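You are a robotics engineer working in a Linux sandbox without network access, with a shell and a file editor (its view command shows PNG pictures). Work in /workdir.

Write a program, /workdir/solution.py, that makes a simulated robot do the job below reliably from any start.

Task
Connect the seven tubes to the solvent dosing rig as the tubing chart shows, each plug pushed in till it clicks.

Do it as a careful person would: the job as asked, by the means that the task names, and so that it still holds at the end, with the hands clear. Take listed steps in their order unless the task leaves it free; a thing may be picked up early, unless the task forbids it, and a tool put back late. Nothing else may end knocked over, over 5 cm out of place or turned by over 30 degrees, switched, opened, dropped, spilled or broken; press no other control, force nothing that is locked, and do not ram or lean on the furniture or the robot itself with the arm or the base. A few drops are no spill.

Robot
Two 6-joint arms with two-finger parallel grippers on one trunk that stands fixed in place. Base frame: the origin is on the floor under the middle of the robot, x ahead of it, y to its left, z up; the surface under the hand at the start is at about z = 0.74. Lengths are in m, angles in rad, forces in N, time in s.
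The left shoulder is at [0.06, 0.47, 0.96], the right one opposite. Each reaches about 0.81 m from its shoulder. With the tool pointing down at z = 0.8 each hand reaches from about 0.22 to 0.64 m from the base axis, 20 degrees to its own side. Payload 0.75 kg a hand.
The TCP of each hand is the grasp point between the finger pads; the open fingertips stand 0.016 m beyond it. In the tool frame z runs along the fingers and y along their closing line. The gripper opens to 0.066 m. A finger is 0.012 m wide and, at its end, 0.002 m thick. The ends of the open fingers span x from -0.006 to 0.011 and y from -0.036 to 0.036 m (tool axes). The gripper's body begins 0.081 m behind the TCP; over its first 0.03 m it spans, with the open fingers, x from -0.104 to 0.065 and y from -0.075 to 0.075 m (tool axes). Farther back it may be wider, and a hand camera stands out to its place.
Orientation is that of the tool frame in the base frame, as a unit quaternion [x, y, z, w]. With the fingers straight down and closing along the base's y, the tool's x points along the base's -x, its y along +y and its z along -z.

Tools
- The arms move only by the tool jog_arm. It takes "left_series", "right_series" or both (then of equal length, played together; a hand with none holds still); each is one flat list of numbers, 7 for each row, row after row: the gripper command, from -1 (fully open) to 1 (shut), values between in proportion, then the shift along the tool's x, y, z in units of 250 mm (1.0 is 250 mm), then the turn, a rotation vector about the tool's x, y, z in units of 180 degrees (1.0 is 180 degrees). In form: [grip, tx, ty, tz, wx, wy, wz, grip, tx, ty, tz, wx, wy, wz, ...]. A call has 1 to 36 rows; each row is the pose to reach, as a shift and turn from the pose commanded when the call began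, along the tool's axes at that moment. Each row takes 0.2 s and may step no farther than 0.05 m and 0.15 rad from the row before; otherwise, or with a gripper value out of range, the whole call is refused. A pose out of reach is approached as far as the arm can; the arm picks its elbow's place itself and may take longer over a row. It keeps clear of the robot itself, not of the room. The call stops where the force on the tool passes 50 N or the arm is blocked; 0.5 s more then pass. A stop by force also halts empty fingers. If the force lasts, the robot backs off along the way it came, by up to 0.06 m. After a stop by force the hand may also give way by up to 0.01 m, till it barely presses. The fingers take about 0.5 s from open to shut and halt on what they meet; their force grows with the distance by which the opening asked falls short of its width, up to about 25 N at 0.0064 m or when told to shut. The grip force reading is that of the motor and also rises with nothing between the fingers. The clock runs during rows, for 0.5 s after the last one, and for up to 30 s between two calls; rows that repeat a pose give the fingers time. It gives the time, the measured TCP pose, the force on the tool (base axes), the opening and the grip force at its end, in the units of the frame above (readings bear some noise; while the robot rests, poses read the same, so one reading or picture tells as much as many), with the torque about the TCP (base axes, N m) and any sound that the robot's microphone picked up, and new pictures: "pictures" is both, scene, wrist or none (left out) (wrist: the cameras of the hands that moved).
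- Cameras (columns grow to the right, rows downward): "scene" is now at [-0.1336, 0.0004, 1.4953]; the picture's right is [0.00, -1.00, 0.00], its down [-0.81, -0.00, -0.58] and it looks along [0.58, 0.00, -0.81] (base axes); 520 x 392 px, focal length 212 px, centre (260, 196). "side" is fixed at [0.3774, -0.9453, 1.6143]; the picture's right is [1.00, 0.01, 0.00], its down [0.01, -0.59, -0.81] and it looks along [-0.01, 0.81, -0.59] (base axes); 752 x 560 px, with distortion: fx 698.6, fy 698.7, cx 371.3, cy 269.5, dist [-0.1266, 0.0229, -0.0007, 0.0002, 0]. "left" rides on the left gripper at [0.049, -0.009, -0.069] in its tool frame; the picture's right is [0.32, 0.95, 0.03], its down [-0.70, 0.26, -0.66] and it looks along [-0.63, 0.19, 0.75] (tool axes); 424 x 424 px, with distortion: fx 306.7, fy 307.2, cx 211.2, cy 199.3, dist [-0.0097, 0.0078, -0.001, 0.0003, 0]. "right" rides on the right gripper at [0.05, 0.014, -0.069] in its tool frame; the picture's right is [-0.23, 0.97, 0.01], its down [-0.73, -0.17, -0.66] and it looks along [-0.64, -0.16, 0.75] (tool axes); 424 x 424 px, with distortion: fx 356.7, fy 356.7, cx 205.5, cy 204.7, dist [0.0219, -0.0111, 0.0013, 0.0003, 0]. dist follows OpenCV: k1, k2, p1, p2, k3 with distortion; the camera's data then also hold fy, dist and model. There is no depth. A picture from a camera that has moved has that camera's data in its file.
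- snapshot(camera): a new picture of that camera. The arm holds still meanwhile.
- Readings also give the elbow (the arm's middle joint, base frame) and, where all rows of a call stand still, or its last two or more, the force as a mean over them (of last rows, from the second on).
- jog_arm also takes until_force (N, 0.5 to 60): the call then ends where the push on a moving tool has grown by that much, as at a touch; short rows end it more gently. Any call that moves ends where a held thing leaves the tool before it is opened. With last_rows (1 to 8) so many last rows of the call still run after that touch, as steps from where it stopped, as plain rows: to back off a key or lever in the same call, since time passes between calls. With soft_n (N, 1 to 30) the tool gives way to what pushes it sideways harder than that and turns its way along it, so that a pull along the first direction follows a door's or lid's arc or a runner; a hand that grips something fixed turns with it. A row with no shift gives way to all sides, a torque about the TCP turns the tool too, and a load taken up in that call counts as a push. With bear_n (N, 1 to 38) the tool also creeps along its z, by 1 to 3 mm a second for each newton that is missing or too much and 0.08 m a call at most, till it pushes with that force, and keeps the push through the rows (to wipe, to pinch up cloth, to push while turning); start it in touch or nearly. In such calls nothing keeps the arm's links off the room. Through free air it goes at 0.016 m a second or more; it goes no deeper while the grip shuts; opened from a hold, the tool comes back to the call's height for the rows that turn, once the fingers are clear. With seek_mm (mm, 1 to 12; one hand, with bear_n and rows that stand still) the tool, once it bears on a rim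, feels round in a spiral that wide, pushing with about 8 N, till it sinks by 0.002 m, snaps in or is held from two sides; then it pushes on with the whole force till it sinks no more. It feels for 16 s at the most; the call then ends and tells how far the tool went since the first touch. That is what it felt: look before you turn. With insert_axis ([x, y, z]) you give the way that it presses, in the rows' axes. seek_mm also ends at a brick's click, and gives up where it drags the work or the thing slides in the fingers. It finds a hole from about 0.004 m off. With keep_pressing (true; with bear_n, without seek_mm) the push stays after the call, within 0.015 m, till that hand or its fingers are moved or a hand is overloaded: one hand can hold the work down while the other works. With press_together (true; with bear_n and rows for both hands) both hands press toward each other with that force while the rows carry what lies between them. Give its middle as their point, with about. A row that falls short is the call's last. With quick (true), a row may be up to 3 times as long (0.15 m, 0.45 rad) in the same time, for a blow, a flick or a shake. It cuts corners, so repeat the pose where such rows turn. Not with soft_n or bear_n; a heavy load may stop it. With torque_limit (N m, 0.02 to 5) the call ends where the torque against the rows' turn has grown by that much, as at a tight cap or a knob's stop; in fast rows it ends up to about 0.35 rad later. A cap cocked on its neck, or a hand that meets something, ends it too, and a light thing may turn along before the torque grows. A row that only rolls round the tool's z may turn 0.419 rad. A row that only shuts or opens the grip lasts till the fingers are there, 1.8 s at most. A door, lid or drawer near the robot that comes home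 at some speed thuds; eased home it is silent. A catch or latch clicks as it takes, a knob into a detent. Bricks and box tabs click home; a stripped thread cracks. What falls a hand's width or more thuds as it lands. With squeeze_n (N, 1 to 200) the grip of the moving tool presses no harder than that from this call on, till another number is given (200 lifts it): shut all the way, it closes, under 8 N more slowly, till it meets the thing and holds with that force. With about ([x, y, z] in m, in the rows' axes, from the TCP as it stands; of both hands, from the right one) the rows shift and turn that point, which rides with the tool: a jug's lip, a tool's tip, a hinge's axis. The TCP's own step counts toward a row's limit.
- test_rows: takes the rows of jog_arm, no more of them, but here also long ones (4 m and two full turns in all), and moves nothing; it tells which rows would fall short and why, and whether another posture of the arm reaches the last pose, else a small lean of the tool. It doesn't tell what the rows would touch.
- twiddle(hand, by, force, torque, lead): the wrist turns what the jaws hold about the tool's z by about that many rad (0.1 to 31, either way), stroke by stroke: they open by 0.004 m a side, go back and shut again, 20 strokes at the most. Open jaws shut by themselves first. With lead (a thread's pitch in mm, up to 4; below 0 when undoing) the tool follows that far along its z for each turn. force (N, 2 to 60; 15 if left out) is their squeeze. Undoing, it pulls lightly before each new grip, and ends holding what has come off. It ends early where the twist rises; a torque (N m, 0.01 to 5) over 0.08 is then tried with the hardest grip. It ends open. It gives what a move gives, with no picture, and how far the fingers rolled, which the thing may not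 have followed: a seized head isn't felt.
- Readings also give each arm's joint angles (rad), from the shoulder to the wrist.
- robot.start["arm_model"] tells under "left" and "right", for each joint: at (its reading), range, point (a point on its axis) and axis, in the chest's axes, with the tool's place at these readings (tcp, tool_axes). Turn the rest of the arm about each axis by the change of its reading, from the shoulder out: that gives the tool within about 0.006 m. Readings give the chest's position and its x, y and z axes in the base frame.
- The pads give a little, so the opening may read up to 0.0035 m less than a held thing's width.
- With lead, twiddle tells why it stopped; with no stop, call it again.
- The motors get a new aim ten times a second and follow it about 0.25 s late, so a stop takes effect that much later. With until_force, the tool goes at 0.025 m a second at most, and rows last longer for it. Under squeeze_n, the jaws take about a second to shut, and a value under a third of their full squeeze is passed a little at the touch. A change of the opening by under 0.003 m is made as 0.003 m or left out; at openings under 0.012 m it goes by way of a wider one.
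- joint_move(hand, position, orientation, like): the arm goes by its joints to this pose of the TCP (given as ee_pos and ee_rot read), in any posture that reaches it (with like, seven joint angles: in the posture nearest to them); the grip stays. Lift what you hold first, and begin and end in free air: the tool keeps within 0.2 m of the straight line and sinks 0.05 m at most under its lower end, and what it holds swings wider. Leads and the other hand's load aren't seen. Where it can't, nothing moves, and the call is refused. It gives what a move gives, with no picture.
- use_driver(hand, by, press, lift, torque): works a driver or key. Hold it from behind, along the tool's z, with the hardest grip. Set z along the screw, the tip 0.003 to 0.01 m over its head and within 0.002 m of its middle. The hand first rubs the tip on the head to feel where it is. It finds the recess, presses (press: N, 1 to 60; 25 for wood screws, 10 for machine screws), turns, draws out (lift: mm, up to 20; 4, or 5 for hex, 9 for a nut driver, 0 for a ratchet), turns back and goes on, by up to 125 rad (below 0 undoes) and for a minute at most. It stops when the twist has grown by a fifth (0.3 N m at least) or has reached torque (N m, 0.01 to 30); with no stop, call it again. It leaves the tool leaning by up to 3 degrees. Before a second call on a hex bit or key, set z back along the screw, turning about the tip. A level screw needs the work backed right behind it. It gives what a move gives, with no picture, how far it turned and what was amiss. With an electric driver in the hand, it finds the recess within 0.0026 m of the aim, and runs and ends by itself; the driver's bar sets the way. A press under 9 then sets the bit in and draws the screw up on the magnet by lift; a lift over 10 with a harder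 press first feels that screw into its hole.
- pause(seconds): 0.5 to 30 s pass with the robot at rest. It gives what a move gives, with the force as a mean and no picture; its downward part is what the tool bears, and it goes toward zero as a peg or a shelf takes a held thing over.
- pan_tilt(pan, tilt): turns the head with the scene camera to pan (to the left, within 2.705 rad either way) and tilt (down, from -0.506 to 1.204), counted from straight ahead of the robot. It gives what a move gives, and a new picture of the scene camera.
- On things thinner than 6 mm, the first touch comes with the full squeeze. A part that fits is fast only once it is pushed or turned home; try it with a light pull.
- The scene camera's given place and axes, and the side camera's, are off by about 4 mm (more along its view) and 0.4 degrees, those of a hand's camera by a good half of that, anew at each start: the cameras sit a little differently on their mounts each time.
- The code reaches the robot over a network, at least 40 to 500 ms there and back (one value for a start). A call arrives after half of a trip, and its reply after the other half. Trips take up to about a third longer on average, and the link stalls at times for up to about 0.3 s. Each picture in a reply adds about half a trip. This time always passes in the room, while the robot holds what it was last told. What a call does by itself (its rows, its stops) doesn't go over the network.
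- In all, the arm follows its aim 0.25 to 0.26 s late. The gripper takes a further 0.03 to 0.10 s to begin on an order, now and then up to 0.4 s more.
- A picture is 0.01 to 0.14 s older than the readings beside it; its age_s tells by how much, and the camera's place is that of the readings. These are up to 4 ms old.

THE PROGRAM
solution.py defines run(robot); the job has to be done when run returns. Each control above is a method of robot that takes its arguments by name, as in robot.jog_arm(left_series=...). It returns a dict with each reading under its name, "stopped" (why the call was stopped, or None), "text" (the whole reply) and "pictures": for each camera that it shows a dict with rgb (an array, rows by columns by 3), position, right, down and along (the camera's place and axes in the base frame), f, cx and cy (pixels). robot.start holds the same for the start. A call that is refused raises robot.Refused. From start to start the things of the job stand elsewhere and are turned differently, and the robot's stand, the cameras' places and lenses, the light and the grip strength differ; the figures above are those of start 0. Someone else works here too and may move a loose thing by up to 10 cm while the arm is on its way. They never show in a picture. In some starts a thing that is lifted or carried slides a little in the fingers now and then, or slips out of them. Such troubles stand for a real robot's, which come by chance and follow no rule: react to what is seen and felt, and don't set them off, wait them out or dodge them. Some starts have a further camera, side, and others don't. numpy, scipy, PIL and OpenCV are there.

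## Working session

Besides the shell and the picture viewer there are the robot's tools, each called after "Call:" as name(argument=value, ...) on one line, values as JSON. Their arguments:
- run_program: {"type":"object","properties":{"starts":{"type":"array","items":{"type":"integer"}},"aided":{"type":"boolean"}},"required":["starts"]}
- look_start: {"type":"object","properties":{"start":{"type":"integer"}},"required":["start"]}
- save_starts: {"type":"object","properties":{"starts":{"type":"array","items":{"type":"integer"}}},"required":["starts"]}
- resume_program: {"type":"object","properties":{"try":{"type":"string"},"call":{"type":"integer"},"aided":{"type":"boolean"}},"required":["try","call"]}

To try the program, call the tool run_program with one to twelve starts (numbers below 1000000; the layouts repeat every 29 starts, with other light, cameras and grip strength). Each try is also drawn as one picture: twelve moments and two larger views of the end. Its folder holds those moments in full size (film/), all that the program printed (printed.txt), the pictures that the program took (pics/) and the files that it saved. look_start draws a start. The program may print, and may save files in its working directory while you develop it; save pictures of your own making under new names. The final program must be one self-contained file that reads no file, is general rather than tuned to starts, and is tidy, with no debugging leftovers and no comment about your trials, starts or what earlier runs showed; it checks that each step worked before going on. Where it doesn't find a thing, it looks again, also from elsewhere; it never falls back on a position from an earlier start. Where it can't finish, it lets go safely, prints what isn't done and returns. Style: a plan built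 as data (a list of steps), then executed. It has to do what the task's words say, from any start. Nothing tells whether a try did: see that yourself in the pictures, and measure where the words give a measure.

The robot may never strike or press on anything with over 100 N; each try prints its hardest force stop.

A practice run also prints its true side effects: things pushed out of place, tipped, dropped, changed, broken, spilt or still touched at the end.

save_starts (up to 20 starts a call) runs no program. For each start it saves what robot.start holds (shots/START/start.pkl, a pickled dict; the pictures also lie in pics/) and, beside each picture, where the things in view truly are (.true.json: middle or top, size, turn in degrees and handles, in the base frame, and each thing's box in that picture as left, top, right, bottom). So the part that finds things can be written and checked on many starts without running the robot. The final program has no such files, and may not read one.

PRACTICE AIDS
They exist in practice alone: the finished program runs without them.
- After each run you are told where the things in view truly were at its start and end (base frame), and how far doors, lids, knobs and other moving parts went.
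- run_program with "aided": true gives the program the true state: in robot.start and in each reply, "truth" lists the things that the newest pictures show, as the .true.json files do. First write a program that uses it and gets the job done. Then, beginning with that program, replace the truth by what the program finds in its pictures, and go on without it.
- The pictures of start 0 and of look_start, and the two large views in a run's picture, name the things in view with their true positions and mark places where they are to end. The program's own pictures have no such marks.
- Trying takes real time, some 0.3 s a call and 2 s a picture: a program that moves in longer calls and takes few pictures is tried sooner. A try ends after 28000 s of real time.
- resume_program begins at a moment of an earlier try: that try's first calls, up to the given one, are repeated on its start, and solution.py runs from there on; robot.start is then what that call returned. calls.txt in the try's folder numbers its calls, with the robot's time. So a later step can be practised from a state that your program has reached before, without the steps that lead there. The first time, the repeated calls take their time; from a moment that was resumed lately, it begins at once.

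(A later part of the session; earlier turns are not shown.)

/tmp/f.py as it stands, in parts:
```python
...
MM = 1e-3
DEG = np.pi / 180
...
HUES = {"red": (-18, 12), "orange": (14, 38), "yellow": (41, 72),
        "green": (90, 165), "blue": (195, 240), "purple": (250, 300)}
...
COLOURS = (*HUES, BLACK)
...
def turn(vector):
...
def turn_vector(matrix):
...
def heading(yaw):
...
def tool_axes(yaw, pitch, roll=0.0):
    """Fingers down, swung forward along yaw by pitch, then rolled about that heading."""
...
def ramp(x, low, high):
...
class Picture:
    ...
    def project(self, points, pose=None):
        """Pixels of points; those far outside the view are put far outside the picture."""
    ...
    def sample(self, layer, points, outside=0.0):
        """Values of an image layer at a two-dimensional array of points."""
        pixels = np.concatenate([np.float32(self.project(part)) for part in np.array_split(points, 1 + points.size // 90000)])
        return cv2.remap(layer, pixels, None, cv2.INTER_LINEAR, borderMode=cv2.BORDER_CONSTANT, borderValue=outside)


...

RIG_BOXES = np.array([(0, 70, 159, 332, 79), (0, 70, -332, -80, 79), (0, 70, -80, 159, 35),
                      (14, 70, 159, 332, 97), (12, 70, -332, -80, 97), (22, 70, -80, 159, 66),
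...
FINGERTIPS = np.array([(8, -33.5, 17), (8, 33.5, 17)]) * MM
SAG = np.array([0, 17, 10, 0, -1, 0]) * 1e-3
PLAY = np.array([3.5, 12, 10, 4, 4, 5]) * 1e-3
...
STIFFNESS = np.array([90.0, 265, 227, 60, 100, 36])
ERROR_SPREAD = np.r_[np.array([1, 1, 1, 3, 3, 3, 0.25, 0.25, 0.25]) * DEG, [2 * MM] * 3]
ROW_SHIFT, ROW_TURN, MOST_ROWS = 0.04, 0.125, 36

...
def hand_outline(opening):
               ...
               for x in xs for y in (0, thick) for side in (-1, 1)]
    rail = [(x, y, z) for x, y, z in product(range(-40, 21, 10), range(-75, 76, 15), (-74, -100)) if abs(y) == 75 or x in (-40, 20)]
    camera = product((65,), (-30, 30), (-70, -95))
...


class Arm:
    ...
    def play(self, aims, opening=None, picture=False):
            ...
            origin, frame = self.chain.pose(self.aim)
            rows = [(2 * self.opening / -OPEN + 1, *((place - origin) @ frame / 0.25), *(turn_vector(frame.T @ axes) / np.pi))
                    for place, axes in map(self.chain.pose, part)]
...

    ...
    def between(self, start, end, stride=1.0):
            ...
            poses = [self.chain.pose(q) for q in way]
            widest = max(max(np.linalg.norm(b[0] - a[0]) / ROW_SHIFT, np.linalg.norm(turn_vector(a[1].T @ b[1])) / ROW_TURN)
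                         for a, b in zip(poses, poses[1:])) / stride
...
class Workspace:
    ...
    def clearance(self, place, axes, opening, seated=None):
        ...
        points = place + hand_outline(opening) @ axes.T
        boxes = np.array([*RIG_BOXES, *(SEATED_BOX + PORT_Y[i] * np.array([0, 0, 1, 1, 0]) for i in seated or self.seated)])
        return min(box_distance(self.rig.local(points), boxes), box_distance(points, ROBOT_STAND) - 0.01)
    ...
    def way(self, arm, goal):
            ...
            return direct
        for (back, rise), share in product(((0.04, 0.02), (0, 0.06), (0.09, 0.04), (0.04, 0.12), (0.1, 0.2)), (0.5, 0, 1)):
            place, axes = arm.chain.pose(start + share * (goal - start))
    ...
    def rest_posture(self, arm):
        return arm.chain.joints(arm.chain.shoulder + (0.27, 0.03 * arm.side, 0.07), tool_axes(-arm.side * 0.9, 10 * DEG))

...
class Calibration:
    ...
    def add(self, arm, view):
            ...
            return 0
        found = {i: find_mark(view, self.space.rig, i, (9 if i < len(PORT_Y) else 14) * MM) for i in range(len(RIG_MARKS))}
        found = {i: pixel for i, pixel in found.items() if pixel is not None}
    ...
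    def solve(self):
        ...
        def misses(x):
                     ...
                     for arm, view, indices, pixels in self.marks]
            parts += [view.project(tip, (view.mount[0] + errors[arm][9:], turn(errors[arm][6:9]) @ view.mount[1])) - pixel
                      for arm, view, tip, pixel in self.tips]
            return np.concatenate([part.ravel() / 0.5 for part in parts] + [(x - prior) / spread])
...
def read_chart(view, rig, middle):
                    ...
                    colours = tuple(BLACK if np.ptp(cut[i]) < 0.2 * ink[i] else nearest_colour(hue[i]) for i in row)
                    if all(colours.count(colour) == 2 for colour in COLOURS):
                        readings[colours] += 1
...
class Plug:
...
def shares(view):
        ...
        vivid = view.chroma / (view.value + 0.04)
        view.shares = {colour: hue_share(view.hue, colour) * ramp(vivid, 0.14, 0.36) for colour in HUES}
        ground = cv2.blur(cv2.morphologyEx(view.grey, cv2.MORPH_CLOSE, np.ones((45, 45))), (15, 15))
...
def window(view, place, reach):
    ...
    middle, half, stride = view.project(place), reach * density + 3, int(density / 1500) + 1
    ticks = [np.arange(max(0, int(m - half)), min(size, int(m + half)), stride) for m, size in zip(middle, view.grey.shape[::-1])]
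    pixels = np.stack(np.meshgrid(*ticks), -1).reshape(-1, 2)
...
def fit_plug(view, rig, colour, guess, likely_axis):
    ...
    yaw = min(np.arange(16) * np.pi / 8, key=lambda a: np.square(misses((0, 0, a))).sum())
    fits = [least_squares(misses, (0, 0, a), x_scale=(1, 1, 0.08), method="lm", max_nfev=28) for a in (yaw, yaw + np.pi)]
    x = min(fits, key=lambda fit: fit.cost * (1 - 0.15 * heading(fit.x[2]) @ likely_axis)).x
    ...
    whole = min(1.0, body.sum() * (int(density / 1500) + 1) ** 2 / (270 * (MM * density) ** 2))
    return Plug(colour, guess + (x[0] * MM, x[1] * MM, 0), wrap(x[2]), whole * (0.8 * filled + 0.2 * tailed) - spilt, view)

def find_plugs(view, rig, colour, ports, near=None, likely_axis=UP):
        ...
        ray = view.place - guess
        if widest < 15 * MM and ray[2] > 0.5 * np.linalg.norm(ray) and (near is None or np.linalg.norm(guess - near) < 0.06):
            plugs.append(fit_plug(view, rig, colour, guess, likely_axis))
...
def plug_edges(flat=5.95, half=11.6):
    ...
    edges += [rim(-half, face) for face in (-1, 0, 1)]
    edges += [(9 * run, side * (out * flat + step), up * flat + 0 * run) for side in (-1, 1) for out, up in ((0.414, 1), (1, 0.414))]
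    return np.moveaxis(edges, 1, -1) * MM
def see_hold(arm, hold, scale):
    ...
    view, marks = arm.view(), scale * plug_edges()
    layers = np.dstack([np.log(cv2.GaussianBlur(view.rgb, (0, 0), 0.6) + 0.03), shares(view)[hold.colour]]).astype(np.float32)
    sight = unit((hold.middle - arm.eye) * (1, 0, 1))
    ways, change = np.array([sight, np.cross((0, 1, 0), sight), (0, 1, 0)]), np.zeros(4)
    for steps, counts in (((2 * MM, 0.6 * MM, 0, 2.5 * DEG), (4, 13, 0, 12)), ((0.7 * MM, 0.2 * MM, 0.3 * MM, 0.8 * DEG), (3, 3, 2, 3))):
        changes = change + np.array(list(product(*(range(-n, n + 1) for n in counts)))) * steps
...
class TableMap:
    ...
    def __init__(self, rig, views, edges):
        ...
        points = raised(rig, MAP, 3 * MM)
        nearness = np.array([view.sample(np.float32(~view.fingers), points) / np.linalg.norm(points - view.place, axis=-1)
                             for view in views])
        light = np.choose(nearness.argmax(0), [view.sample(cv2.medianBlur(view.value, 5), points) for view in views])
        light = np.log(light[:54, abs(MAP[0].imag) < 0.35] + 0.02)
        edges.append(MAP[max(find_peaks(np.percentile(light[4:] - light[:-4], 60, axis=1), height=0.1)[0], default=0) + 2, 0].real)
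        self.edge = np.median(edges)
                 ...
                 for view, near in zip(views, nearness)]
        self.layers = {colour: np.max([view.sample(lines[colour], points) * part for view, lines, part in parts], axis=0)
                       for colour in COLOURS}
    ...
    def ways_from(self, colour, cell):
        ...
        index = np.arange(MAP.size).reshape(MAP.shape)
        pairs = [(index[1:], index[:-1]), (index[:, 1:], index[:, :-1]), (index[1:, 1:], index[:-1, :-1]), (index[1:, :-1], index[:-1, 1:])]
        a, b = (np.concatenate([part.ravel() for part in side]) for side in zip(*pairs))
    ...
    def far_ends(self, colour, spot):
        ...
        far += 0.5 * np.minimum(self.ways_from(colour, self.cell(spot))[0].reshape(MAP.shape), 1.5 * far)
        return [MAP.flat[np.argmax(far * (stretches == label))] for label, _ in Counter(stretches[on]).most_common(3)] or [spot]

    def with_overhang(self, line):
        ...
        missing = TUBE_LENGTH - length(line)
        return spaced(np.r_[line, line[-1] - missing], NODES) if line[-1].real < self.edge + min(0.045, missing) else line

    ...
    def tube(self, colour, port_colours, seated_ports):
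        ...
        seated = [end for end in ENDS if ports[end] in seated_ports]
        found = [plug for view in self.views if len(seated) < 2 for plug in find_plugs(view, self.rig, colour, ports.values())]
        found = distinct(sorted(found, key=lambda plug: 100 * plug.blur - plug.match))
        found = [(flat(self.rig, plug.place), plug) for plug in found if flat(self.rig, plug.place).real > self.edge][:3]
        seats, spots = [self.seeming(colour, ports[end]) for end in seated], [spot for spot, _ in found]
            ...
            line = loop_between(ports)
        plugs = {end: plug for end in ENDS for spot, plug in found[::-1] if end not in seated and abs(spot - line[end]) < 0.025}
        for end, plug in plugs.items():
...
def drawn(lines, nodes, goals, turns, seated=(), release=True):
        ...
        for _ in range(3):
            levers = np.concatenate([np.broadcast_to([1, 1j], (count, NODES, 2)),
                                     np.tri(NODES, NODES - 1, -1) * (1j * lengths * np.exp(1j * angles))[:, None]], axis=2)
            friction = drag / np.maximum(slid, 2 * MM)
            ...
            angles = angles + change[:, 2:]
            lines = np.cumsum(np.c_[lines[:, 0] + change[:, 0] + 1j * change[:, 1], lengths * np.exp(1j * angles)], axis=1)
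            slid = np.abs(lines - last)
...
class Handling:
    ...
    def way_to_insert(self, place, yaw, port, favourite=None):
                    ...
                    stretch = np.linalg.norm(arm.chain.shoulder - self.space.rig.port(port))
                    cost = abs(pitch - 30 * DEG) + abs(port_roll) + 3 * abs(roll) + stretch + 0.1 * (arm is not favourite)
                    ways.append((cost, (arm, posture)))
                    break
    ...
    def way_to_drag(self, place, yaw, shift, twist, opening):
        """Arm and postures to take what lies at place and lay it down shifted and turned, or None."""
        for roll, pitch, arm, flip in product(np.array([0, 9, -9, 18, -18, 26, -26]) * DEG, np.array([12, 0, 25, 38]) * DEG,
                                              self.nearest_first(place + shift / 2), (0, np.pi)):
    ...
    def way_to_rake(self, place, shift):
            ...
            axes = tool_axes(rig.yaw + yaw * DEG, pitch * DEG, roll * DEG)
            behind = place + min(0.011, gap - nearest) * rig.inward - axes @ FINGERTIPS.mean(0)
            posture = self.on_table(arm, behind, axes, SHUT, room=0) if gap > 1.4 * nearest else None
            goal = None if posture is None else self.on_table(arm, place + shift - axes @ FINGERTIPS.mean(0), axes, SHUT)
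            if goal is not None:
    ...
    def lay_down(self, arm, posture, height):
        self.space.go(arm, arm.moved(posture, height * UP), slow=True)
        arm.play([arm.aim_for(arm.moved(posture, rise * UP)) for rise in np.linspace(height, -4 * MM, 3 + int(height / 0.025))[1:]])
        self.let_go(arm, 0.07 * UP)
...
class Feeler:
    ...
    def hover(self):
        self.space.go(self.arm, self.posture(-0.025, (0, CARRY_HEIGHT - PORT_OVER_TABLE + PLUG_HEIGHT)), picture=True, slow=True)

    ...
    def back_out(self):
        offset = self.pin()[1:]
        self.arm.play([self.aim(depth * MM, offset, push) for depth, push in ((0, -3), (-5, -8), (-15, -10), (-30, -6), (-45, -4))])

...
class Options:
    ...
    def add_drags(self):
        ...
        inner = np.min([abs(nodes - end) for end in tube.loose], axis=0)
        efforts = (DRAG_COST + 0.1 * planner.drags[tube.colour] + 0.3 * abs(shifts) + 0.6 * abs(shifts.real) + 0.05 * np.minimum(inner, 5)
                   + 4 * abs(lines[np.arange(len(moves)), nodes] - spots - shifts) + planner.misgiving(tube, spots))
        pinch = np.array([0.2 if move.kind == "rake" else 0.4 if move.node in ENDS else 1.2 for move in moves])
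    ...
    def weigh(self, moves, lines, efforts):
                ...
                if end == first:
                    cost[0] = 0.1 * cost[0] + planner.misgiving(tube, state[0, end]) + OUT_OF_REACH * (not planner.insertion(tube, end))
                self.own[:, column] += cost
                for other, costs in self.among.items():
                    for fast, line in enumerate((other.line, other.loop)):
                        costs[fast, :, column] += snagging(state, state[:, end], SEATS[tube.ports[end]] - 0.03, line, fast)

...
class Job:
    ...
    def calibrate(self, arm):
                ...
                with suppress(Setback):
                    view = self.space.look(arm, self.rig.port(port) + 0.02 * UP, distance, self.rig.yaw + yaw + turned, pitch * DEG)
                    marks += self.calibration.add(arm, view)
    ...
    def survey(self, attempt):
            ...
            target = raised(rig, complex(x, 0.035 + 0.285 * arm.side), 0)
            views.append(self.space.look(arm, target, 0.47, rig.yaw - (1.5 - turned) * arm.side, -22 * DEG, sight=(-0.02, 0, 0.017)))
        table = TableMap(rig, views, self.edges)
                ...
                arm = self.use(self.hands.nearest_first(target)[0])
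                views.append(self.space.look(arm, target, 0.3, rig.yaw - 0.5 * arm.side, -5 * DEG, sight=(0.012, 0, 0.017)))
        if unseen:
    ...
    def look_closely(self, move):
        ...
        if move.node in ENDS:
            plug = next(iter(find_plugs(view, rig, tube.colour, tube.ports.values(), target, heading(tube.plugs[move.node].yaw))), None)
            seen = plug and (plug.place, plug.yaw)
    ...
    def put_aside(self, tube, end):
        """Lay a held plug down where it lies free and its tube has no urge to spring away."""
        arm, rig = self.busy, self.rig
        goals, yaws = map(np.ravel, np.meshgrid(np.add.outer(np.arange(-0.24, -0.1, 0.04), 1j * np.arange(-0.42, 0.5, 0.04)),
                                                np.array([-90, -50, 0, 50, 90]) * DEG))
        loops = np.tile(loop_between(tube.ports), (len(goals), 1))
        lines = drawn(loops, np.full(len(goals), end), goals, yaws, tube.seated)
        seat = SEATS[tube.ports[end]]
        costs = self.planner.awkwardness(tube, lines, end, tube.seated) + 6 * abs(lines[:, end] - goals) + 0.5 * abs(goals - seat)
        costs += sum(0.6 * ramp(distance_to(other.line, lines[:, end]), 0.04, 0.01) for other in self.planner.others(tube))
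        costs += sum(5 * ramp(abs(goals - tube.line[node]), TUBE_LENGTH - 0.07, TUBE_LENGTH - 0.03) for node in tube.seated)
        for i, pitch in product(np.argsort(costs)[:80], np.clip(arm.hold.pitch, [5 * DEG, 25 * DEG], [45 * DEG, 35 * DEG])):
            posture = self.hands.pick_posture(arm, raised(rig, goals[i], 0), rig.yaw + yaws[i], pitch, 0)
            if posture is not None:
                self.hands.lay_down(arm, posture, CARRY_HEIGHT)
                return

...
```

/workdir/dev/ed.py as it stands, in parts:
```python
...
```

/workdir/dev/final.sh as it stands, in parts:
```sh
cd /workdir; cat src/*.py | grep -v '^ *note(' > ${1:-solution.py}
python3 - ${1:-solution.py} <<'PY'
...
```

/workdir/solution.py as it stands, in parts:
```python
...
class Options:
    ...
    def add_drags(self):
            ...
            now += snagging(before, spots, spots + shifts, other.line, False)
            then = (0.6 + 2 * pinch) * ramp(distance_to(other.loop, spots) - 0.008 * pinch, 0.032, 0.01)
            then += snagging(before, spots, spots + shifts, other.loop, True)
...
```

```bash
cd /workdir && python3 - <<'EOF'
import ast,glob
exec(open('dev/ed.py').read())
def dump(): return ast.dump(ast.parse(''.join(open(f).read() for f in sorted(glob.glob('src/*.py')))))
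before=dump()
def brk(k,at):
    """break the one long line holding `at` just before it, aligned to the open bracket"""
    L=open(_f(k)).read().split('\n'); I=[i for i,l in enumerate(L) if at in l and len(l)>120 and not l.strip().startswith('note(')]
    assert len(I)==1,(k,at,I); l=L[I[0]]; p=l.index(at); st=[]
    for j,ch in enumerate(l[:p]):
        if ch in '([{': st.append(j)
        elif ch in ')]}': st.pop()
    L[I[0]]=l[:p].rstrip()+'\n'+' '*(st[-1]+1)+l[p:]; open(_f(k),'w').write('\n'.join(L))
for k,at in [('a','for part in np.array_split'),('c','if abs(y) == 75'),('c','*(turn_vector(frame.T'),('c','np.linalg.norm(turn_vector(a[1]'),
 ('c','for i in seated or'),('c','(0.5, 0, 1))'),('c','tool_axes(-arm.side'),('c','for i in range(len(RIG_MARKS))'),
 ('d','for m, size in'),('d','for a in (yaw, yaw'),('d','whole * (0.8'),('d','for side in (-1, 1) for out'),('d','shares(view)[hold.colour]'),('d','((0.7 * MM, 0.2'),
 ('e','for colour in HUES'),('e','for colour in COLOURS') if 0 else ('e','(index[1:, 1:], index[:-1, :-1])'),('e','for label, _ in Counter'),('e','for plug in find_plugs'),('e','if end not in seated and abs'),
 ('f','np.array([12, 0, 25, 38])'),('f','for rise in np.linspace'),('f','picture=True, slow=True'),('f','for depth, push in'),
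 ('g','+ 0.05 * np.minimum(inner'),('h','self.rig.yaw + yaw + turned'),('h','sight=(-0.02'),('h','sight=(0.012')]:
    brk(k,at)
assert dump()==before
rep('g',"""                   + 0.05 * np.minimum(inner, 5)
                   + 4 * abs(lines[np.arange(len(moves)), nodes] - spots - shifts) + planner.misgiving(tube, spots))""",
"""                   + 0.05 * np.minimum(inner, 5) + 4 * abs(lines[np.arange(len(moves)), nodes] - spots - shifts)
                   + planner.misgiving(tube, spots))""")
rep('c',"""            parts += [view.project(tip, (view.mount[0] + errors[arm][9:], turn(errors[arm][6:9]) @ view.mount[1])) - pixel
                      for arm, view, tip, pixel in self.tips]""",
"""            for arm, view, tip, pixel in self.tips:
                mount = view.mount[0] + errors[arm][9:], turn(errors[arm][6:9]) @ view.mount[1]
                parts.append(view.project(tip, mount) - pixel)""")
rep('d',"""        if widest < 15 * MM and ray[2] > 0.5 * np.linalg.norm(ray) and (near is None or np.linalg.norm(guess - near) < 0.06):""",
"""        wanted = near is None or np.linalg.norm(guess - near) < 0.06
        if wanted and widest < 15 * MM and ray[2] > 0.5 * np.linalg.norm(ray):""")
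rep('e',"""        nearness = np.array([view.sample(np.float32(~view.fingers), points) / np.linalg.norm(points - view.place, axis=-1)
                             for view in views])""",
"""        nearness = np.array([view.sample(np.float32(~view.fingers), points)
                             / np.linalg.norm(points - view.place, axis=-1) for view in views])""")
rep('e',"""        edges.append(MAP[max(find_peaks(np.percentile(light[4:] - light[:-4], 60, axis=1), height=0.1)[0], default=0) + 2, 0].real)""",
"""        brightening = find_peaks(np.percentile(light[4:] - light[:-4], 60, axis=1), height=0.1)[0]
        edges.append(MAP[max(brightening, default=0) + 2, 0].real)""")
rep('e',"""        self.layers = {colour: np.max([view.sample(lines[colour], points) * part for view, lines, part in parts], axis=0)""",
"""        self.layers = {colour: np.max([view.sample(lines[colour], points) * part for view, lines, part in parts], 0)""")
rep('e',"""        return spaced(np.r_[line, line[-1] - missing], NODES) if line[-1].real < self.edge + min(0.045, missing) else line""",
"""        if line[-1].real < self.edge + min(0.045, missing):
            return spaced(np.r_[line, line[-1] - missing], NODES)
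        return line""")
rep('e',"""        found = [(flat(self.rig, plug.place), plug) for plug in found if flat(self.rig, plug.place).real > self.edge][:3]""",
"""        found = [(spot, plug) for plug in found if (spot := flat(self.rig, plug.place)).real > self.edge][:3]""")
rep('e',"""            levers = np.concatenate([np.broadcast_to([1, 1j], (count, NODES, 2)),
                                     np.tri(NODES, NODES - 1, -1) * (1j * lengths * np.exp(1j * angles))[:, None]], axis=2)""",
"""            swings = np.tri(NODES, NODES - 1, -1) * (1j * lengths * np.exp(1j * angles))[:, None]
            levers = np.concatenate([np.broadcast_to([1, 1j], (count, NODES, 2)), swings], axis=2)""")
rep('e',"""            lines = np.cumsum(np.c_[lines[:, 0] + change[:, 0] + 1j * change[:, 1], lengths * np.exp(1j * angles)], axis=1)""",
"""            heads = lines[:, 0] + change[:, 0] + 1j * change[:, 1]
            lines = np.cumsum(np.c_[heads, lengths * np.exp(1j * angles)], axis=1)""")
rep('f',"""                    cost = abs(pitch - 30 * DEG) + abs(port_roll) + 3 * abs(roll) + stretch + 0.1 * (arm is not favourite)
                    ways.append((cost, (arm, posture)))""",
"""                    lean = abs(pitch - 30 * DEG) + abs(port_roll) + 3 * abs(roll)
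                    ways.append((lean + stretch + 0.1 * (arm is not favourite), (arm, posture)))""")
rep('f',"""            behind = place + min(0.011, gap - nearest) * rig.inward - axes @ FINGERTIPS.mean(0)
""","""            over = place - axes @ FINGERTIPS.mean(0)
            behind = over + min(0.011, gap - nearest) * rig.inward
""")
rep('f',"place + shift - axes @ FINGERTIPS.mean(0), axes, SHUT)","over + shift, axes, SHUT)")
rep('g',"""                    cost[0] = 0.1 * cost[0] + planner.misgiving(tube, state[0, end]) + OUT_OF_REACH * (not planner.insertion(tube, end))""",
"""                    cost[0] = 0.1 * cost[0] + planner.misgiving(tube, state[0, end])
                    cost[0] += 0 if planner.insertion(tube, end) else OUT_OF_REACH""")
rep('g',"""                for other, costs in self.among.items():
                    for fast, line in enumerate((other.line, other.loop)):
                        costs[fast, :, column] += snagging(state, state[:, end], SEATS[tube.ports[end]] - 0.03, line, fast)""",
"""                goal = SEATS[tube.ports[end]] - 0.03
                for other, costs in self.among.items():
                    for fast, line in enumerate((other.line, other.loop)):
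                        costs[fast, :, column] += snagging(state, state[:, end], goal, line, fast)""")
rep('h',"""            plug = next(iter(find_plugs(view, rig, tube.colour, tube.ports.values(), target, heading(tube.plugs[move.node].yaw))), None)""",
"""            likely_axis = heading(tube.plugs[move.node].yaw)
            plug = next(iter(find_plugs(view, rig, tube.colour, tube.ports.values(), target, likely_axis)), None)""")
span('h',"        arm, rig = self.busy, self.rig\n        goals","            posture = self.hands.pick_posture(arm, raised",
"""        arm, rig = self.busy, self.rig
        spots = np.add.outer(np.arange(-0.24, -0.1, 0.04), 1j * np.arange(-0.42, 0.5, 0.04))
        goals, yaws = map(np.ravel, np.meshgrid(spots, np.array([-90, -50, 0, 50, 90]) * DEG))
        loops = np.tile(loop_between(tube.ports), (len(goals), 1))
        lines = drawn(loops, np.full(len(goals), end), goals, yaws, tube.seated)
        costs = (self.planner.awkwardness(tube, lines, end, tube.seated) + 6 * abs(lines[:, end] - goals)
                 + 0.5 * abs(goals - SEATS[tube.ports[end]]))
        for other in self.planner.others(tube):
            costs += 0.6 * ramp(distance_to(other.line, lines[:, end]), 0.04, 0.01)
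        for node in tube.seated:
            costs += 5 * ramp(abs(goals - tube.line[node]), TUBE_LENGTH - 0.07, TUBE_LENGTH - 0.03)
        pitches = np.clip(arm.hold.pitch, [5 * DEG, 25 * DEG], [45 * DEG, 35 * DEG])
        for i, pitch in product(np.argsort(costs)[:80], pitches):
""")
rep('b',"RIG_BOXES = np.array(","# Boxes for the hand to keep clear of: the rig and its chart, and a seated plug, in the rig's axes.\nRIG_BOXES = np.array(")
rep('c',"SAG = np.array(","""
# For each joint: how far it sags under its aim, its play, the run-up that takes up the play, and its N m per rad.
SAG = np.array(""")
rep('c',"ERROR_SPREAD = ","\nERROR_SPREAD = ")
EOF
bash dev/final.sh /tmp/f.py; awk 'length>120' /tmp/f.py; python3 dev/replan.py 3 016_start516 218 272 015_start22 194 | cut -c1-160; python3 --version
```

```text
used once: ['__str__']
1948 lines; longest 120 over 130: 0 False False
    plan bla*0:1.20 gre*!15:0.66 blu*0:0.50 pur*!15:2.50
016_start516 218 red44 ora44 yel44 gre25 blu46 pur44 bla47 -0.304 ('drag', 'black', 12, np.complex128(-0.08-0.18j), 'right')
    plan bla*0:0.54 blu0:0.14 pur15:0.21 gre*0:0.43
016_start516 272 red44 ora43 yel44 gre44 blu44 pur44 bla45 -0.304 ('drag', 'black', 15, np.complex128(0.1+0j), 'right')
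    plan pur15:0.10 gre*15:0.51 yel*!0:5.29 red*15:0.39 ora0:0.17
015_start22 194 red45 ora45 yel45 gre46 blu45 pur42 bla44 -0.312 ('drag', 'yellow', 8, np.complex128(-0.09+0j), 'left')
Python 3.13.15
```

```bash
cd /workdir && python3 - <<'EOF'
exec(open('dev/ed.py').read())
rep('g',"then = (0.6 + 2 * pinch) *","then = (0.9 + 3 * pinch ** 2) *")
EOF
python3 dev/replan.py 3 015_start22 194 | cut -c1-160; bash dev/final.sh; rm -rf src_v5; cp -r src src_v5; cp solution.py dev/final_v5.py; python3 -c "
print([29*(100+7*i)+l for i,l in enumerate((0,3,4,8,10,11,13,14,15,17))],[29*(1000+37*i)+l for i,l in enumerate((18,19,20,21,23,24,25,26,27,28))])"
```

```text
    plan pur15:0.10 yel*0:4.38 gre*15:1.88 red*15:0.39 ora0:0.17
015_start22 194 red45 ora45 yel45 gre46 blu45 pur42 bla44 -0.312 ('drag', 'yellow', 15, np.complex128(-0.01-0.12j), 'right')
used once: ['__str__']
1948 lines; longest 120 over 130: 0 False False
[2900, 3106, 3310, 3517, 3722, 3926, 4131, 4335, 4539, 4744] [29018, 30092, 31166, 32240, 33315, 34389, 35463, 36537, 37611, 38685]
```

Call:
run_program(starts=[2900,3106,3310,3517,3722,3926,4131,4335,4539,4744])

```text
start 2900: the program ran to its end; ended at 1575 s after 683 calls; force stops 0; side effects: none; picture: runs/017_start2900/film.png
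truly, at the start (base frame, m): red tube middle [0.348, 0.199, 0.744]; red tube plug middle [0.344, 0.394, 0.746], turned -61.0 degrees; red tube plug middle [0.368, -0.01, 0.746], turned -30.0 degrees; orange tube middle [0.237, 0.024, 0.742]; orange tube plug middle [0.237, 0.241, 0.746], turned 27.0 degrees; orange tube plug middle [0.23, -0.181, 0.746], turned 49.0 degrees; yellow tube middle [0.433, 0.16, 0.742]; yellow tube plug middle [0.49, 0.378, 0.746], turned -23.0 degrees; yellow tube plug middle [0.376, -0.059, 0.746], turned -30.0 degrees; green tube middle [0.339, 0.037, 0.747]; green tube plug middle [0.3, 0.258, 0.746], turned 16.0 degrees; green tube plug middle [0.356, -0.193, 0.746], turned -175.0 degrees; blue tube middle [0.444, 0.065, 0.744]; blue tube plug middle [0.487, 0.288, 0.746], turned -7.0 degrees; blue tube plug middle [0.442, -0.161, 0.746], turned -5.0 degrees; purple tube middle [0.275, 0.22, 0.742]
truly, at the end (base frame, m): red tube middle [0.395, 0.316, 0.764]; red tube plug middle [0.506, 0.433, 0.784], turned -86.0 degrees; red tube plug middle [0.503, 0.223, 0.784], turned 90.0 degrees; orange tube middle [0.39, 0.292, 0.762]; orange tube plug middle [0.505, 0.373, 0.784], turned -90.0 degrees; orange tube plug middle [0.502, 0.192, 0.784], turned 91.0 degrees; yellow tube middle [0.404, 0.326, 0.76]; yellow tube plug middle [0.505, 0.313, 0.784], turned -91.0 degrees; yellow tube plug middle [0.503, 0.254, 0.784], turned -94.0 degrees; green tube middle [0.393, 0.018, 0.76]; green tube plug middle [0.502, 0.13, 0.784], turned -90.0 degrees; green tube plug middle [0.499, -0.076, 0.784], turned -93.0 degrees; blue tube middle [0.409, 0.012, 0.758]; blue tube plug middle [0.503, 0.161, 0.784], turned -89.0 degrees; blue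 tube plug middle [0.499, -0.136, 0.784], turned 90.0 degrees; purple tube middle [0.405, -0.043, 0.761]
Setback with the orange tube: the plug sits badly in the fingers
All seven tubes are connected as the chart shows.

start 3106: the program ran to its end; ended at 990 s after 403 calls; force stops 0; side effects: none; picture: runs/017_start3106/film.png
truly, at the start (base frame, m): red tube middle [0.349, 0.121, 0.734]; red tube plug middle [0.378, 0.348, 0.737], turned -8.0 degrees; red tube plug middle [0.361, -0.107, 0.737], turned 13.0 degrees; orange tube middle [0.226, 0.049, 0.734]; orange tube plug middle [0.252, 0.278, 0.737], turned -6.0 degrees; orange tube plug middle [0.201, -0.181, 0.737], turned -6.0 degrees; yellow tube middle [0.456, 0.165, 0.734]; yellow tube plug middle [0.489, 0.392, 0.737], turned -4.0 degrees; yellow tube plug middle [0.462, -0.059, 0.737], turned 13.0 degrees; green tube middle [0.29, 0.047, 0.734]; green tube plug middle [0.332, 0.273, 0.737], turned -11.0 degrees; green tube plug middle [0.302, -0.173, 0.737], turned 33.0 degrees; blue tube middle [0.41, 0.059, 0.735]; blue tube plug middle [0.514, 0.221, 0.738], turned -61.0 degrees; blue tube plug middle [0.364, -0.15, 0.738], turned -37.0 degrees; purple tube middle [0.271, 0.17, 0.734]
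truly, at the end (base frame, m): red tube middle [0.415, 0.295, 0.753]; red tube plug middle [0.537, 0.376, 0.774], turned -95.0 degrees; red tube plug middle [0.513, 0.176, 0.774], turned 86.0 degrees; orange tube middle [0.407, 0.248, 0.754]; orange tube plug middle [0.53, 0.318, 0.774], turned -95.0 degrees; orange tube plug middle [0.51, 0.146, 0.774], turned 87.0 degrees; yellow tube middle [0.407, 0.253, 0.75]; yellow tube plug middle [0.524, 0.261, 0.774], turned -96.0 degrees; yellow tube plug middle [0.517, 0.205, 0.774], turned 84.0 degrees; green tube middle [0.38, 0.005, 0.752]; green tube plug middle [0.501, 0.087, 0.774], turned -96.0 degrees; green tube plug middle [0.478, -0.109, 0.774], turned 81.0 degrees; blue tube middle [0.396, -0.006, 0.75]; blue tube plug middle [0.505, 0.117, 0.774], turned -95.0 degrees; blue tube plug middle [0.471, -0.166, 0.774], turned 85.0 degrees; purple tube middle [0.384, -0.072, 0.756]
All seven tubes are connected as the chart shows.

start 3310: the program ran to its end; ended at 1021 s after 399 calls; force stops 0; side effects: none; picture: runs/017_start3310/film.png
truly, at the start (base frame, m): red tube middle [0.439, 0.209, 0.735]; red tube plug middle [0.481, 0.424, 0.737], turned 31.0 degrees; red tube plug middle [0.398, -0.015, 0.736], turned -1.0 degrees; orange tube middle [0.296, 0.119, 0.733]; orange tube plug middle [0.311, 0.349, 0.736], turned -1.0 degrees; orange tube plug middle [0.285, -0.109, 0.736], turned -13.0 degrees; yellow tube middle [0.473, 0.206, 0.733]; yellow tube plug middle [0.539, 0.405, 0.736], turned -63.0 degrees; yellow tube plug middle [0.449, -0.017, 0.736], turned -25.0 degrees; green tube middle [0.367, -0.016, 0.733]; green tube plug middle [0.389, 0.212, 0.736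], turned -3.0 degrees; green tube plug middle [0.399, -0.237, 0.736], turned 29.0 degrees; blue tube middle [0.528, 0.046, 0.733]; blue tube plug middle [0.511, 0.273, 0.736], turned 12.0 degrees; blue tube plug middle [0.484, -0.176, 0.736], turned -24.0 degrees; purple tube middle [0.323, 0.123, 0.734]
truly, at the end (base frame, m): red tube middle [0.465, 0.302, 0.753]; red tube plug middle [0.582, 0.416, 0.773], turned 89.0 degrees; red tube plug middle [0.567, 0.214, 0.773], turned -93.0 degrees; orange tube middle [0.458, 0.279, 0.751]; orange tube plug middle [0.578, 0.358, 0.773], turned -93.0 degrees; orange tube plug middle [0.565, 0.184, 0.773], turned 86.0 degrees; yellow tube middle [0.488, 0.249, 0.756]; yellow tube plug middle [0.574, 0.3, 0.773], turned -93.0 degrees; yellow tube plug middle [0.569, 0.244, 0.773], turned -101.0 degrees; green tube middle [0.442, 0.03, 0.752]; green tube plug middle [0.561, 0.125, 0.773], turned -91.0 degrees; green tube plug middle [0.546, -0.073, 0.773], turned 89.0 degrees; blue tube middle [0.458, 0.019, 0.75]; blue tube plug middle [0.563, 0.154, 0.773], turned -81.0 degrees; blue tube plug middle [0.543, -0.131, 0.773], turned 86.0 degrees; purple tube middle [0.453, -0.04, 0.756]
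All seven tubes are connected as the chart shows.

start 3517: the program ran to its end; ended at 1110 s after 453 calls; force stops 0; side effects: none; picture: runs/017_start3517/film.png
truly, at the start (base frame, m): red tube middle [0.382, 0.179, 0.746]; red tube plug middle [0.395, 0.41, 0.749], turned -3.0 degrees; red tube plug middle [0.363, -0.052, 0.749], turned -14.0 degrees; orange tube middle [0.276, -0.011, 0.746]; orange tube plug middle [0.301, 0.212, 0.749], turned -23.0 degrees; orange tube plug middle [0.331, -0.23, 0.749], turned 29.0 degrees; yellow tube middle [0.466, 0.195, 0.746]; yellow tube plug middle [0.51, 0.415, 0.749], turned -36.0 degrees; yellow tube plug middle [0.45, -0.035, 0.749], turned -15.0 degrees; green tube middle [0.384, 0.051, 0.749]; green tube plug middle [0.358, 0.274, 0.749], turned 19.0 degrees; green tube plug middle [0.395, -0.169, 0.749], turned -22.0 degrees; blue tube middle [0.426, 0.091, 0.747]; blue tube plug middle [0.439, 0.292, 0.749], turned -25.0 degrees; blue tube plug middle [0.477, -0.112, 0.749], turned -3.0 degrees; purple tube middle [0.33, 0.109, 0.746]
truly, at the end (base frame, m): red tube middle [0.454, 0.307, 0.763]; red tube plug middle [0.571, 0.404, 0.786], turned -88.0 degrees; red tube plug middle [0.558, 0.198, 0.787], turned 85.0 degrees; orange tube middle [0.447, 0.262, 0.767]; orange tube plug middle [0.556, 0.167, 0.786], turned 90.0 degrees; yellow tube middle [0.444, 0.268, 0.764]; yellow tube plug middle [0.563, 0.286, 0.786], turned -91.0 degrees; yellow tube plug middle [0.56, 0.228, 0.787], turned 87.0 degrees; green tube middle [0.44, -0.01, 0.765]; green tube plug middle [0.552, 0.106, 0.786], turned -90.0 degrees; green tube plug middle [0.539, -0.097, 0.786],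 turned 89.0 degrees; blue tube middle [0.449, -0.002, 0.766]; blue tube plug middle [0.554, 0.136, 0.787], turned -93.0 degrees; blue tube plug middle [0.535, -0.156, 0.786], turned -97.0 degrees; purple tube middle [0.444, -0.063, 0.769]; purple tube plug middle [0.55, 0.075, 0.787], turned -92.0 degrees
Setback with the green tube: the fingers hold more than the plug
All seven tubes are connected as the chart shows.

start 3722: the program ran to its end; ended at 1118 s after 445 calls; force stops 0; side effects: none; picture: runs/017_start3722/film.png
truly, at the start (base frame, m): red tube middle [0.379, 0.246, 0.75]; red tube plug middle [0.459, 0.459, 0.754], turned -15.0 degrees; red tube plug middle [0.381, 0.032, 0.754], turned 28.0 degrees; orange tube middle [0.303, 0.096, 0.75]; orange tube plug middle [0.275, 0.318, 0.754], turned 14.0 degrees; orange tube plug middle [0.274, -0.124, 0.754], turned -12.0 degrees; yellow tube middle [0.505, 0.188, 0.75]; yellow tube plug middle [0.513, 0.415, 0.754], turned 11.0 degrees; yellow tube plug middle [0.453, -0.036, 0.754], turned -10.0 degrees; green tube middle [0.334, 0.106, 0.753]; green tube plug middle [0.369, 0.333, 0.754], turned -16.0 degrees; green tube plug middle [0.332, -0.123, 0.754], turned -5.0 degrees; blue tube middle [0.504, 0.058, 0.751]; blue tube plug middle [0.475, 0.284, 0.754], turned 1.0 degrees; blue tube plug middle [0.474, -0.158, 0.754], turned -34.0 degrees; purple tube middle [0.32, 0.223, 0.752]
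truly, at the end (base frame, m): red tube middle [0.446, 0.348, 0.767]; red tube plug middle [0.555, 0.455, 0.791], turned -88.0 degrees; red tube plug middle [0.554, 0.249, 0.792], turned 85.0 degrees; orange tube middle [0.444, 0.322, 0.771]; orange tube plug middle [0.555, 0.396, 0.791], turned -87.0 degrees; orange tube plug middle [0.554, 0.218, 0.791], turned 93.0 degrees; yellow tube middle [0.436, 0.32, 0.767]; yellow tube plug middle [0.555, 0.337, 0.791], turned -90.0 degrees; yellow tube plug middle [0.551, 0.279, 0.791], turned -114.0 degrees; green tube middle [0.444, 0.041, 0.772]; green tube plug middle [0.552, 0.157, 0.791], turned -86.0 degrees; green tube plug middle [0.551, -0.046, 0.791], turned 91.0 degrees; blue tube middle [0.471, 0.043, 0.773]; blue tube plug middle [0.554, 0.187, 0.791], turned 91.0 degrees; blue tube plug middle [0.552, -0.105, 0.791], turned 86.0 degrees; purple tube middle [0.456, -0.018, 0.77]
All seven tubes are connected as the chart shows.

start 3926: the program ran to its end; ended at 1195 s after 470 calls; force stops 0; side effects: none; picture: runs/017_start3926/film.png
truly, at the start (base frame, m): red tube middle [0.379, 0.195, 0.746]; red tube plug middle [0.363, 0.426, 0.749], turned 4.0 degrees; red tube plug middle [0.396, -0.037, 0.749], turned 4.0 degrees; orange tube middle [0.242, 0.007, 0.744]; orange tube plug middle [0.284, 0.225, 0.749], turned -25.0 degrees; orange tube plug middle [0.306, -0.203, 0.749], turned 43.0 degrees; yellow tube middle [0.454, 0.244, 0.748]; yellow tube plug middle [0.462, 0.464, 0.75], turned 21.0 degrees; yellow tube plug middle [0.514, 0.035, 0.75], turned 37.0 degrees; green tube middle [0.35, 0.036, 0.746]; green tube plug middle [0.362, 0.268, 0.749], turned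 -3.0 degrees; green tube plug middle [0.339, -0.195, 0.749], turned -3.0 degrees; blue tube middle [0.504, 0.039, 0.746]; blue tube plug middle [0.51, 0.269, 0.749], turned -13.0 degrees; blue tube plug middle [0.5, -0.191, 0.749], turned -14.0 degrees; purple tube middle [0.322, 0.164, 0.746]
truly, at the end (base frame, m): red tube middle [0.425, 0.35, 0.766]; red tube plug middle [0.534, 0.458, 0.787], turned -82.0 degrees; red tube plug middle [0.537, 0.247, 0.788], turned 94.0 degrees; orange tube middle [0.422, 0.313, 0.767]; orange tube plug middle [0.538, 0.216, 0.788], turned 91.0 degrees; yellow tube middle [0.426, 0.327, 0.764]; yellow tube plug middle [0.536, 0.337, 0.788], turned -89.0 degrees; yellow tube plug middle [0.537, 0.278, 0.788], turned 92.0 degrees; green tube middle [0.428, 0.05, 0.765]; green tube plug middle [0.54, -0.053, 0.788], turned 93.0 degrees; blue tube middle [0.515, 0.012, 0.775]; blue tube plug middle [0.538, 0.184, 0.788], turned -81.0 degrees; blue tube plug middle [0.541, -0.114, 0.788], turned 92.0 degrees; purple tube middle [0.443, -0.027, 0.77]; purple tube plug middle [0.537, 0.122, 0.788], turned -87.0 degrees; purple tube plug middle [0.541, -0.174, 0.788], turned 94.0 degrees
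All seven tubes are connected as the chart shows.

start 4131: the program ran to its end; ended at 1341 s after 535 calls; force stops 0; side effects: none; picture: runs/017_start4131/film.png
truly, at the start (base frame, m): red tube middle [0.375, 0.265, 0.748]; red tube plug middle [0.341, 0.49, 0.751], turned -3.0 degrees; red tube plug middle [0.415, 0.04, 0.751], turned -7.0 degrees; orange tube middle [0.325, 0.088, 0.748]; orange tube plug middle [0.297, 0.314, 0.751], turned 20.0 degrees; orange tube plug middle [0.306, -0.14, 0.751], turned -18.0 degrees; yellow tube middle [0.472, 0.269, 0.748]; yellow tube plug middle [0.393, 0.485, 0.751], turned 14.0 degrees; yellow tube plug middle [0.526, 0.046, 0.751], turned 10.0 degrees; green tube middle [0.37, 0.062, 0.748]; green tube plug middle [0.369, 0.293, 0.751], turned -2.0 degrees; green tube plug middle [0.379, -0.169, 0.751], turned 3.0 degrees; blue tube middle [0.493, 0.089, 0.748]; blue tube plug middle [0.482, 0.319, 0.751], turned -3.0 degrees; blue tube plug middle [0.491, -0.14, 0.751], turned -9.0 degrees; purple tube middle [0.352, 0.178, 0.748]
truly, at the end (base frame, m): red tube middle [0.419, 0.35, 0.767]; red tube plug middle [0.524, 0.464, 0.788], turned -87.0 degrees; red tube plug middle [0.534, 0.264, 0.787], turned 95.0 degrees; orange tube middle [0.417, 0.314, 0.767]; orange tube plug middle [0.535, 0.234, 0.787], turned 99.0 degrees; yellow tube middle [0.414, 0.322, 0.764]; yellow tube plug middle [0.529, 0.349, 0.787], turned 89.0 degrees; yellow tube plug middle [0.532, 0.294, 0.787], turned 93.0 degrees; green tube middle [0.434, 0.069, 0.766]; green tube plug middle [0.538, 0.175, 0.788], turned -87.0 degrees; green tube plug middle [0.547, -0.021, 0.787], turned 96.0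 degrees; blue tube middle [0.447, 0.059, 0.764]; blue tube plug middle [0.536, 0.205, 0.787], turned -81.0 degrees; blue tube plug middle [0.55, -0.078, 0.787], turned 95.0 degrees; purple tube middle [0.448, -0.002, 0.773]; purple tube plug middle [0.539, 0.146, 0.787], turned 93.0 degrees
Setback with the black tube: the plug sits badly in the fingers
Setback with the green tube: the plug sits badly in the fingers
All seven tubes are connected as the chart shows.

start 4335: the program ran to its end; ended at 1453 s after 555 calls; force stops 0; side effects: none; picture: runs/017_start4335/film.png
truly, at the start (base frame, m): red tube middle [0.395, 0.218, 0.743]; red tube plug middle [0.429, 0.438, 0.746], turned -24.0 degrees; red tube plug middle [0.431, -0.006, 0.746], turned 5.0 degrees; orange tube middle [0.301, 0.1, 0.743]; orange tube plug middle [0.286, 0.332, 0.746], turned 4.0 degrees; orange tube plug middle [0.318, -0.131, 0.746], turned 4.0 degrees; yellow tube middle [0.492, 0.323, 0.743]; yellow tube plug middle [0.443, 0.55, 0.746], turned 12.0 degrees; yellow tube plug middle [0.541, 0.097, 0.746], turned 12.0 degrees; green tube middle [0.354, 0.107, 0.743]; green tube plug middle [0.343, 0.339, 0.746], turned 2.0 degrees; green tube plug middle [0.368, -0.125, 0.746], turned 3.0 degrees; blue tube middle [0.48, 0.12, 0.744]; blue tube plug middle [0.526, 0.344, 0.747], turned -23.0 degrees; blue tube plug middle [0.456, -0.109, 0.746], turned -14.0 degrees; purple tube middle [0.331, 0.282, 0.743]
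truly, at the end (base frame, m): red tube middle [0.431, 0.372, 0.761]; red tube plug middle [0.538, 0.485, 0.785], turned -87.0 degrees; red tube plug middle [0.542, 0.271, 0.785], turned 94.0 degrees; orange tube middle [0.427, 0.327, 0.765]; orange tube plug middle [0.539, 0.423, 0.786], turned -90.0 degrees; orange tube plug middle [0.544, 0.24, 0.785], turned 95.0 degrees; yellow tube middle [0.424, 0.331, 0.762]; yellow tube plug middle [0.541, 0.362, 0.785], turned -88.0 degrees; yellow tube plug middle [0.543, 0.303, 0.785], turned 96.0 degrees; green tube middle [0.452, 0.089, 0.764]; green tube plug middle [0.546, 0.176, 0.785], turned -84.0 degrees; green tube plug middle [0.551, -0.033, 0.785], turned 93.0 degrees; blue tube middle [0.456, 0.05, 0.761]; blue tube plug middle [0.545, 0.208, 0.785], turned -90.0 degrees; blue tube plug middle [0.552, -0.094, 0.785], turned -90.0 degrees; purple tube middle [0.456, -0.007, 0.768]
Setback with the black tube: the plug didn't go in
All seven tubes are connected as the chart shows.

start 4539: the program ran to its end; ended at 1148 s after 471 calls; force stops 0; side effects: none; picture: runs/017_start4539/film.png
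truly, at the start (base frame, m): red tube middle [0.448, 0.171, 0.736]; red tube plug middle [0.469, 0.383, 0.738], turned 22.0 degrees; red tube plug middle [0.341, -0.029, 0.739], turned -28.0 degrees; orange tube middle [0.28, 0.005, 0.735]; orange tube plug middle [0.254, 0.234, 0.738], turned 15.0 degrees; orange tube plug middle [0.278, -0.226, 0.738], turned -2.0 degrees; yellow tube middle [0.538, 0.152, 0.736]; yellow tube plug middle [0.563, 0.38, 0.738], turned -6.0 degrees; yellow tube plug middle [0.463, -0.06, 0.738], turned -37.0 degrees; green tube middle [0.372, 0.046, 0.735]; green tube plug middle [0.386, 0.278, 0.738], turned -3.0 degrees; green tube plug middle [0.358, -0.185, 0.738], turned -3.0 degrees; blue tube middle [0.539, 0.089, 0.737]; blue tube plug middle [0.537, 0.319, 0.739], turned 9.0 degrees; blue tube plug middle [0.506, -0.139, 0.738], turned -13.0 degrees; purple tube middle [0.306, 0.084, 0.735]
truly, at the end (base frame, m): red tube middle [0.454, 0.306, 0.753]; red tube plug middle [0.572, 0.404, 0.777], turned -92.0 degrees; red tube plug middle [0.555, 0.192, 0.777], turned 87.0 degrees; orange tube middle [0.446, 0.259, 0.756]; orange tube plug middle [0.553, 0.161, 0.777], turned 88.0 degrees; yellow tube middle [0.442, 0.26, 0.754]; yellow tube plug middle [0.561, 0.283, 0.777], turned 83.0 degrees; yellow tube plug middle [0.558, 0.223, 0.777], turned 87.0 degrees; green tube middle [0.432, 0.013, 0.754]; green tube plug middle [0.547, 0.098, 0.777], turned -92.0 degrees; green tube plug middle [0.532, -0.11, 0.777], turned 87.0 degrees; blue tube middle [0.446, -0.007, 0.757]; blue tube plug middle [0.55, 0.129, 0.777], turned -95.0 degrees; blue tube plug middle [0.527, -0.17, 0.777], turned -93.0 degrees; purple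 tube middle [0.439, -0.073, 0.76]; purple tube plug middle [0.546, 0.067, 0.777], turned -91.0 degrees
Setback with the yellow tube: the fingers hold no plug
Setback with the yellow tube: the plug sits badly in the fingers
All seven tubes are connected as the chart shows.

start 4744: the program ran to its end; ended at 1456 s after 554 calls; force stops 0; side effects: none; picture: runs/017_start4744/film.png
truly, at the start (base frame, m): red tube middle [0.438, 0.258, 0.741]; red tube plug middle [0.47, 0.487, 0.745], turned -8.0 degrees; red tube plug middle [0.401, 0.029, 0.745], turned -5.0 degrees; orange tube middle [0.321, 0.021, 0.741]; orange tube plug middle [0.257, 0.236, 0.745], turned 16.0 degrees; orange tube plug middle [0.302, -0.199, 0.745], turned -30.0 degrees; yellow tube middle [0.422, 0.155, 0.743]; yellow tube plug middle [0.443, 0.386, 0.745], turned 173.0 degrees; yellow tube plug middle [0.404, -0.076, 0.745], turned -6.0 degrees; green tube middle [0.379, 0.09, 0.742]; green tube plug middle [0.354, 0.32, 0.745], turned 6.0 degrees; green tube plug middle [0.399, -0.141, 0.745], turned 6.0 degrees; blue tube middle [0.475, 0.162, 0.741]; blue tube plug middle [0.496, 0.388, 0.745], turned -20.0 degrees; blue tube plug middle [0.493, -0.068, 0.745], turned 0.0 degrees; purple tube middle [0.368, 0.207, 0.741]
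truly, at the end (base frame, m): red tube middle [0.439, 0.353, 0.762]; red tube plug middle [0.542, 0.466, 0.783], turned -85.0 degrees; red tube plug middle [0.552, 0.256, 0.783], turned 93.0 degrees; orange tube middle [0.438, 0.298, 0.76]; orange tube plug middle [0.546, 0.406, 0.783], turned -83.0 degrees; orange tube plug middle [0.553, 0.225, 0.784], turned 89.0 degrees; yellow tube middle [0.453, 0.292, 0.764]; yellow tube plug middle [0.549, 0.346, 0.783], turned 93.0 degrees; yellow tube plug middle [0.551, 0.287, 0.783], turned 93.0 degrees; green tube middle [0.462, 0.027, 0.764]; green tube plug middle [0.556, 0.162, 0.783], turned -85.0 degrees; green tube plug middle [0.565, -0.044, 0.783], turned 96.0 degrees; blue tube middle [0.468, 0.04, 0.759]; blue tube plug middle [0.555, 0.193, 0.783], turned -86.0 degrees; blue tube plug middle [0.567, -0.105, 0.783], turned 95.0 degrees; purple tube middle [0.468, -0.016, 0.763]
Setback with the yellow tube: the plug sits badly in the fingers
Setback with the yellow tube: the fingers hold no plug
Setback with the black tube: the fingers hold no plug
All seven tubes are connected as the chart shows.
```

```bash
cd /workdir; ls runs/017_start3722 ; ls runs/017_start3722/pics | tail -6; head -c 600 runs/017_start3722/calls.txt; echo; tail -18 runs/017_start3722/calls.txt | cut -c1-150; grep -c snap runs/017*/calls.txt; cat runs/017_start3722/pics/$(ls runs/017_start3722/pics | grep json | tail -1) | head -c 700
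```

```text
calls.txt
film
film.png
pics
printed.txt
solution.py
496_right.json
496_right.png
497_right.json
497_right.png
498_right.json
498_right.png
1 2.0 s joint_move
2 4.5 s joint_move
3 5.7 s pan_tilt
4 9.6 s jog_arm
5 11.3 s jog_arm
6 13.5 s jog_arm
7 15.5 s jog_arm
8 17.2 s jog_arm
9 18.8 s jog_arm
10 20.7 s jog_arm
11 22.7 s jog_arm
12 26.2 s jog_arm
13 28.7 s jog_arm
14 30.5 s jog_arm
15 32.8 s jog_arm
16 35.0 s jog_arm
17 36.7 s jog_arm
18 39.1 s jog_arm
19 41.4 s jog_arm
20 43.4 s jog_arm
21 45.7 s jog_arm
22 49.0 s jog_arm
23 53.9 s jog_arm
24 56.5 s jog_arm
25 70.7 s jog_arm
26 74.1 s jog_arm
27 75.8 s jog_arm
28 77.2 s jog_arm
29 78.3 s jog_arm
30 80.3 s jog_arm
31 81.8 s jog_arm
32 86.1 s jog_arm
33 88.6 s jog_arm
34 98.5 s jo
428 1088.4 s jog_arm
429 1089.7 s jog_arm
430 1091.7 s jog_arm
431 1093.1 s jog_arm
432 1094.5 s jog_arm
433 1095.9 s jog_arm
434 1097.1 s jog_arm
435 1098.3 s jog_arm
436 1099.5 s jog_arm
437 1100.7 s jog_arm
438 1101.8 s jog_arm
439 1103.0 s jog_arm
440 1104.5 s jog_arm
441 1108.0 s jog_arm
442 1112.5 s jog_arm
443 1113.9 s jog_arm
444 1115.3 s jog_arm
445 1118.3 s jog_arm
runs/017_start2900/calls.txt:0
runs/017_start3106/calls.txt:0
runs/017_start3310/calls.txt:0
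runs/017_start3517/calls.txt:0
runs/017_start3722/calls.txt:0
runs/017_start3926/calls.txt:0
runs/017_start4131/calls.txt:0
runs/017_start4335/calls.txt:0
runs/017_start4539/calls.txt:0
runs/017_start4744/calls.txt:0
{"position": [0.4281, -0.1247, 0.9138], "right": [0.2495, 0.9682, -0.0184], "down": [0.6595, -0.1561, 0.7353], "along": [0.7091, -0.1955, -0.6775], "f": 337.9, "cx": 211.4, "cy": 224.7, "fy": 337.2, "dist": [0.0345, -0.0132, 0.0, 0.0007, 0], "model": "radial", "age_s": 0.044}
```

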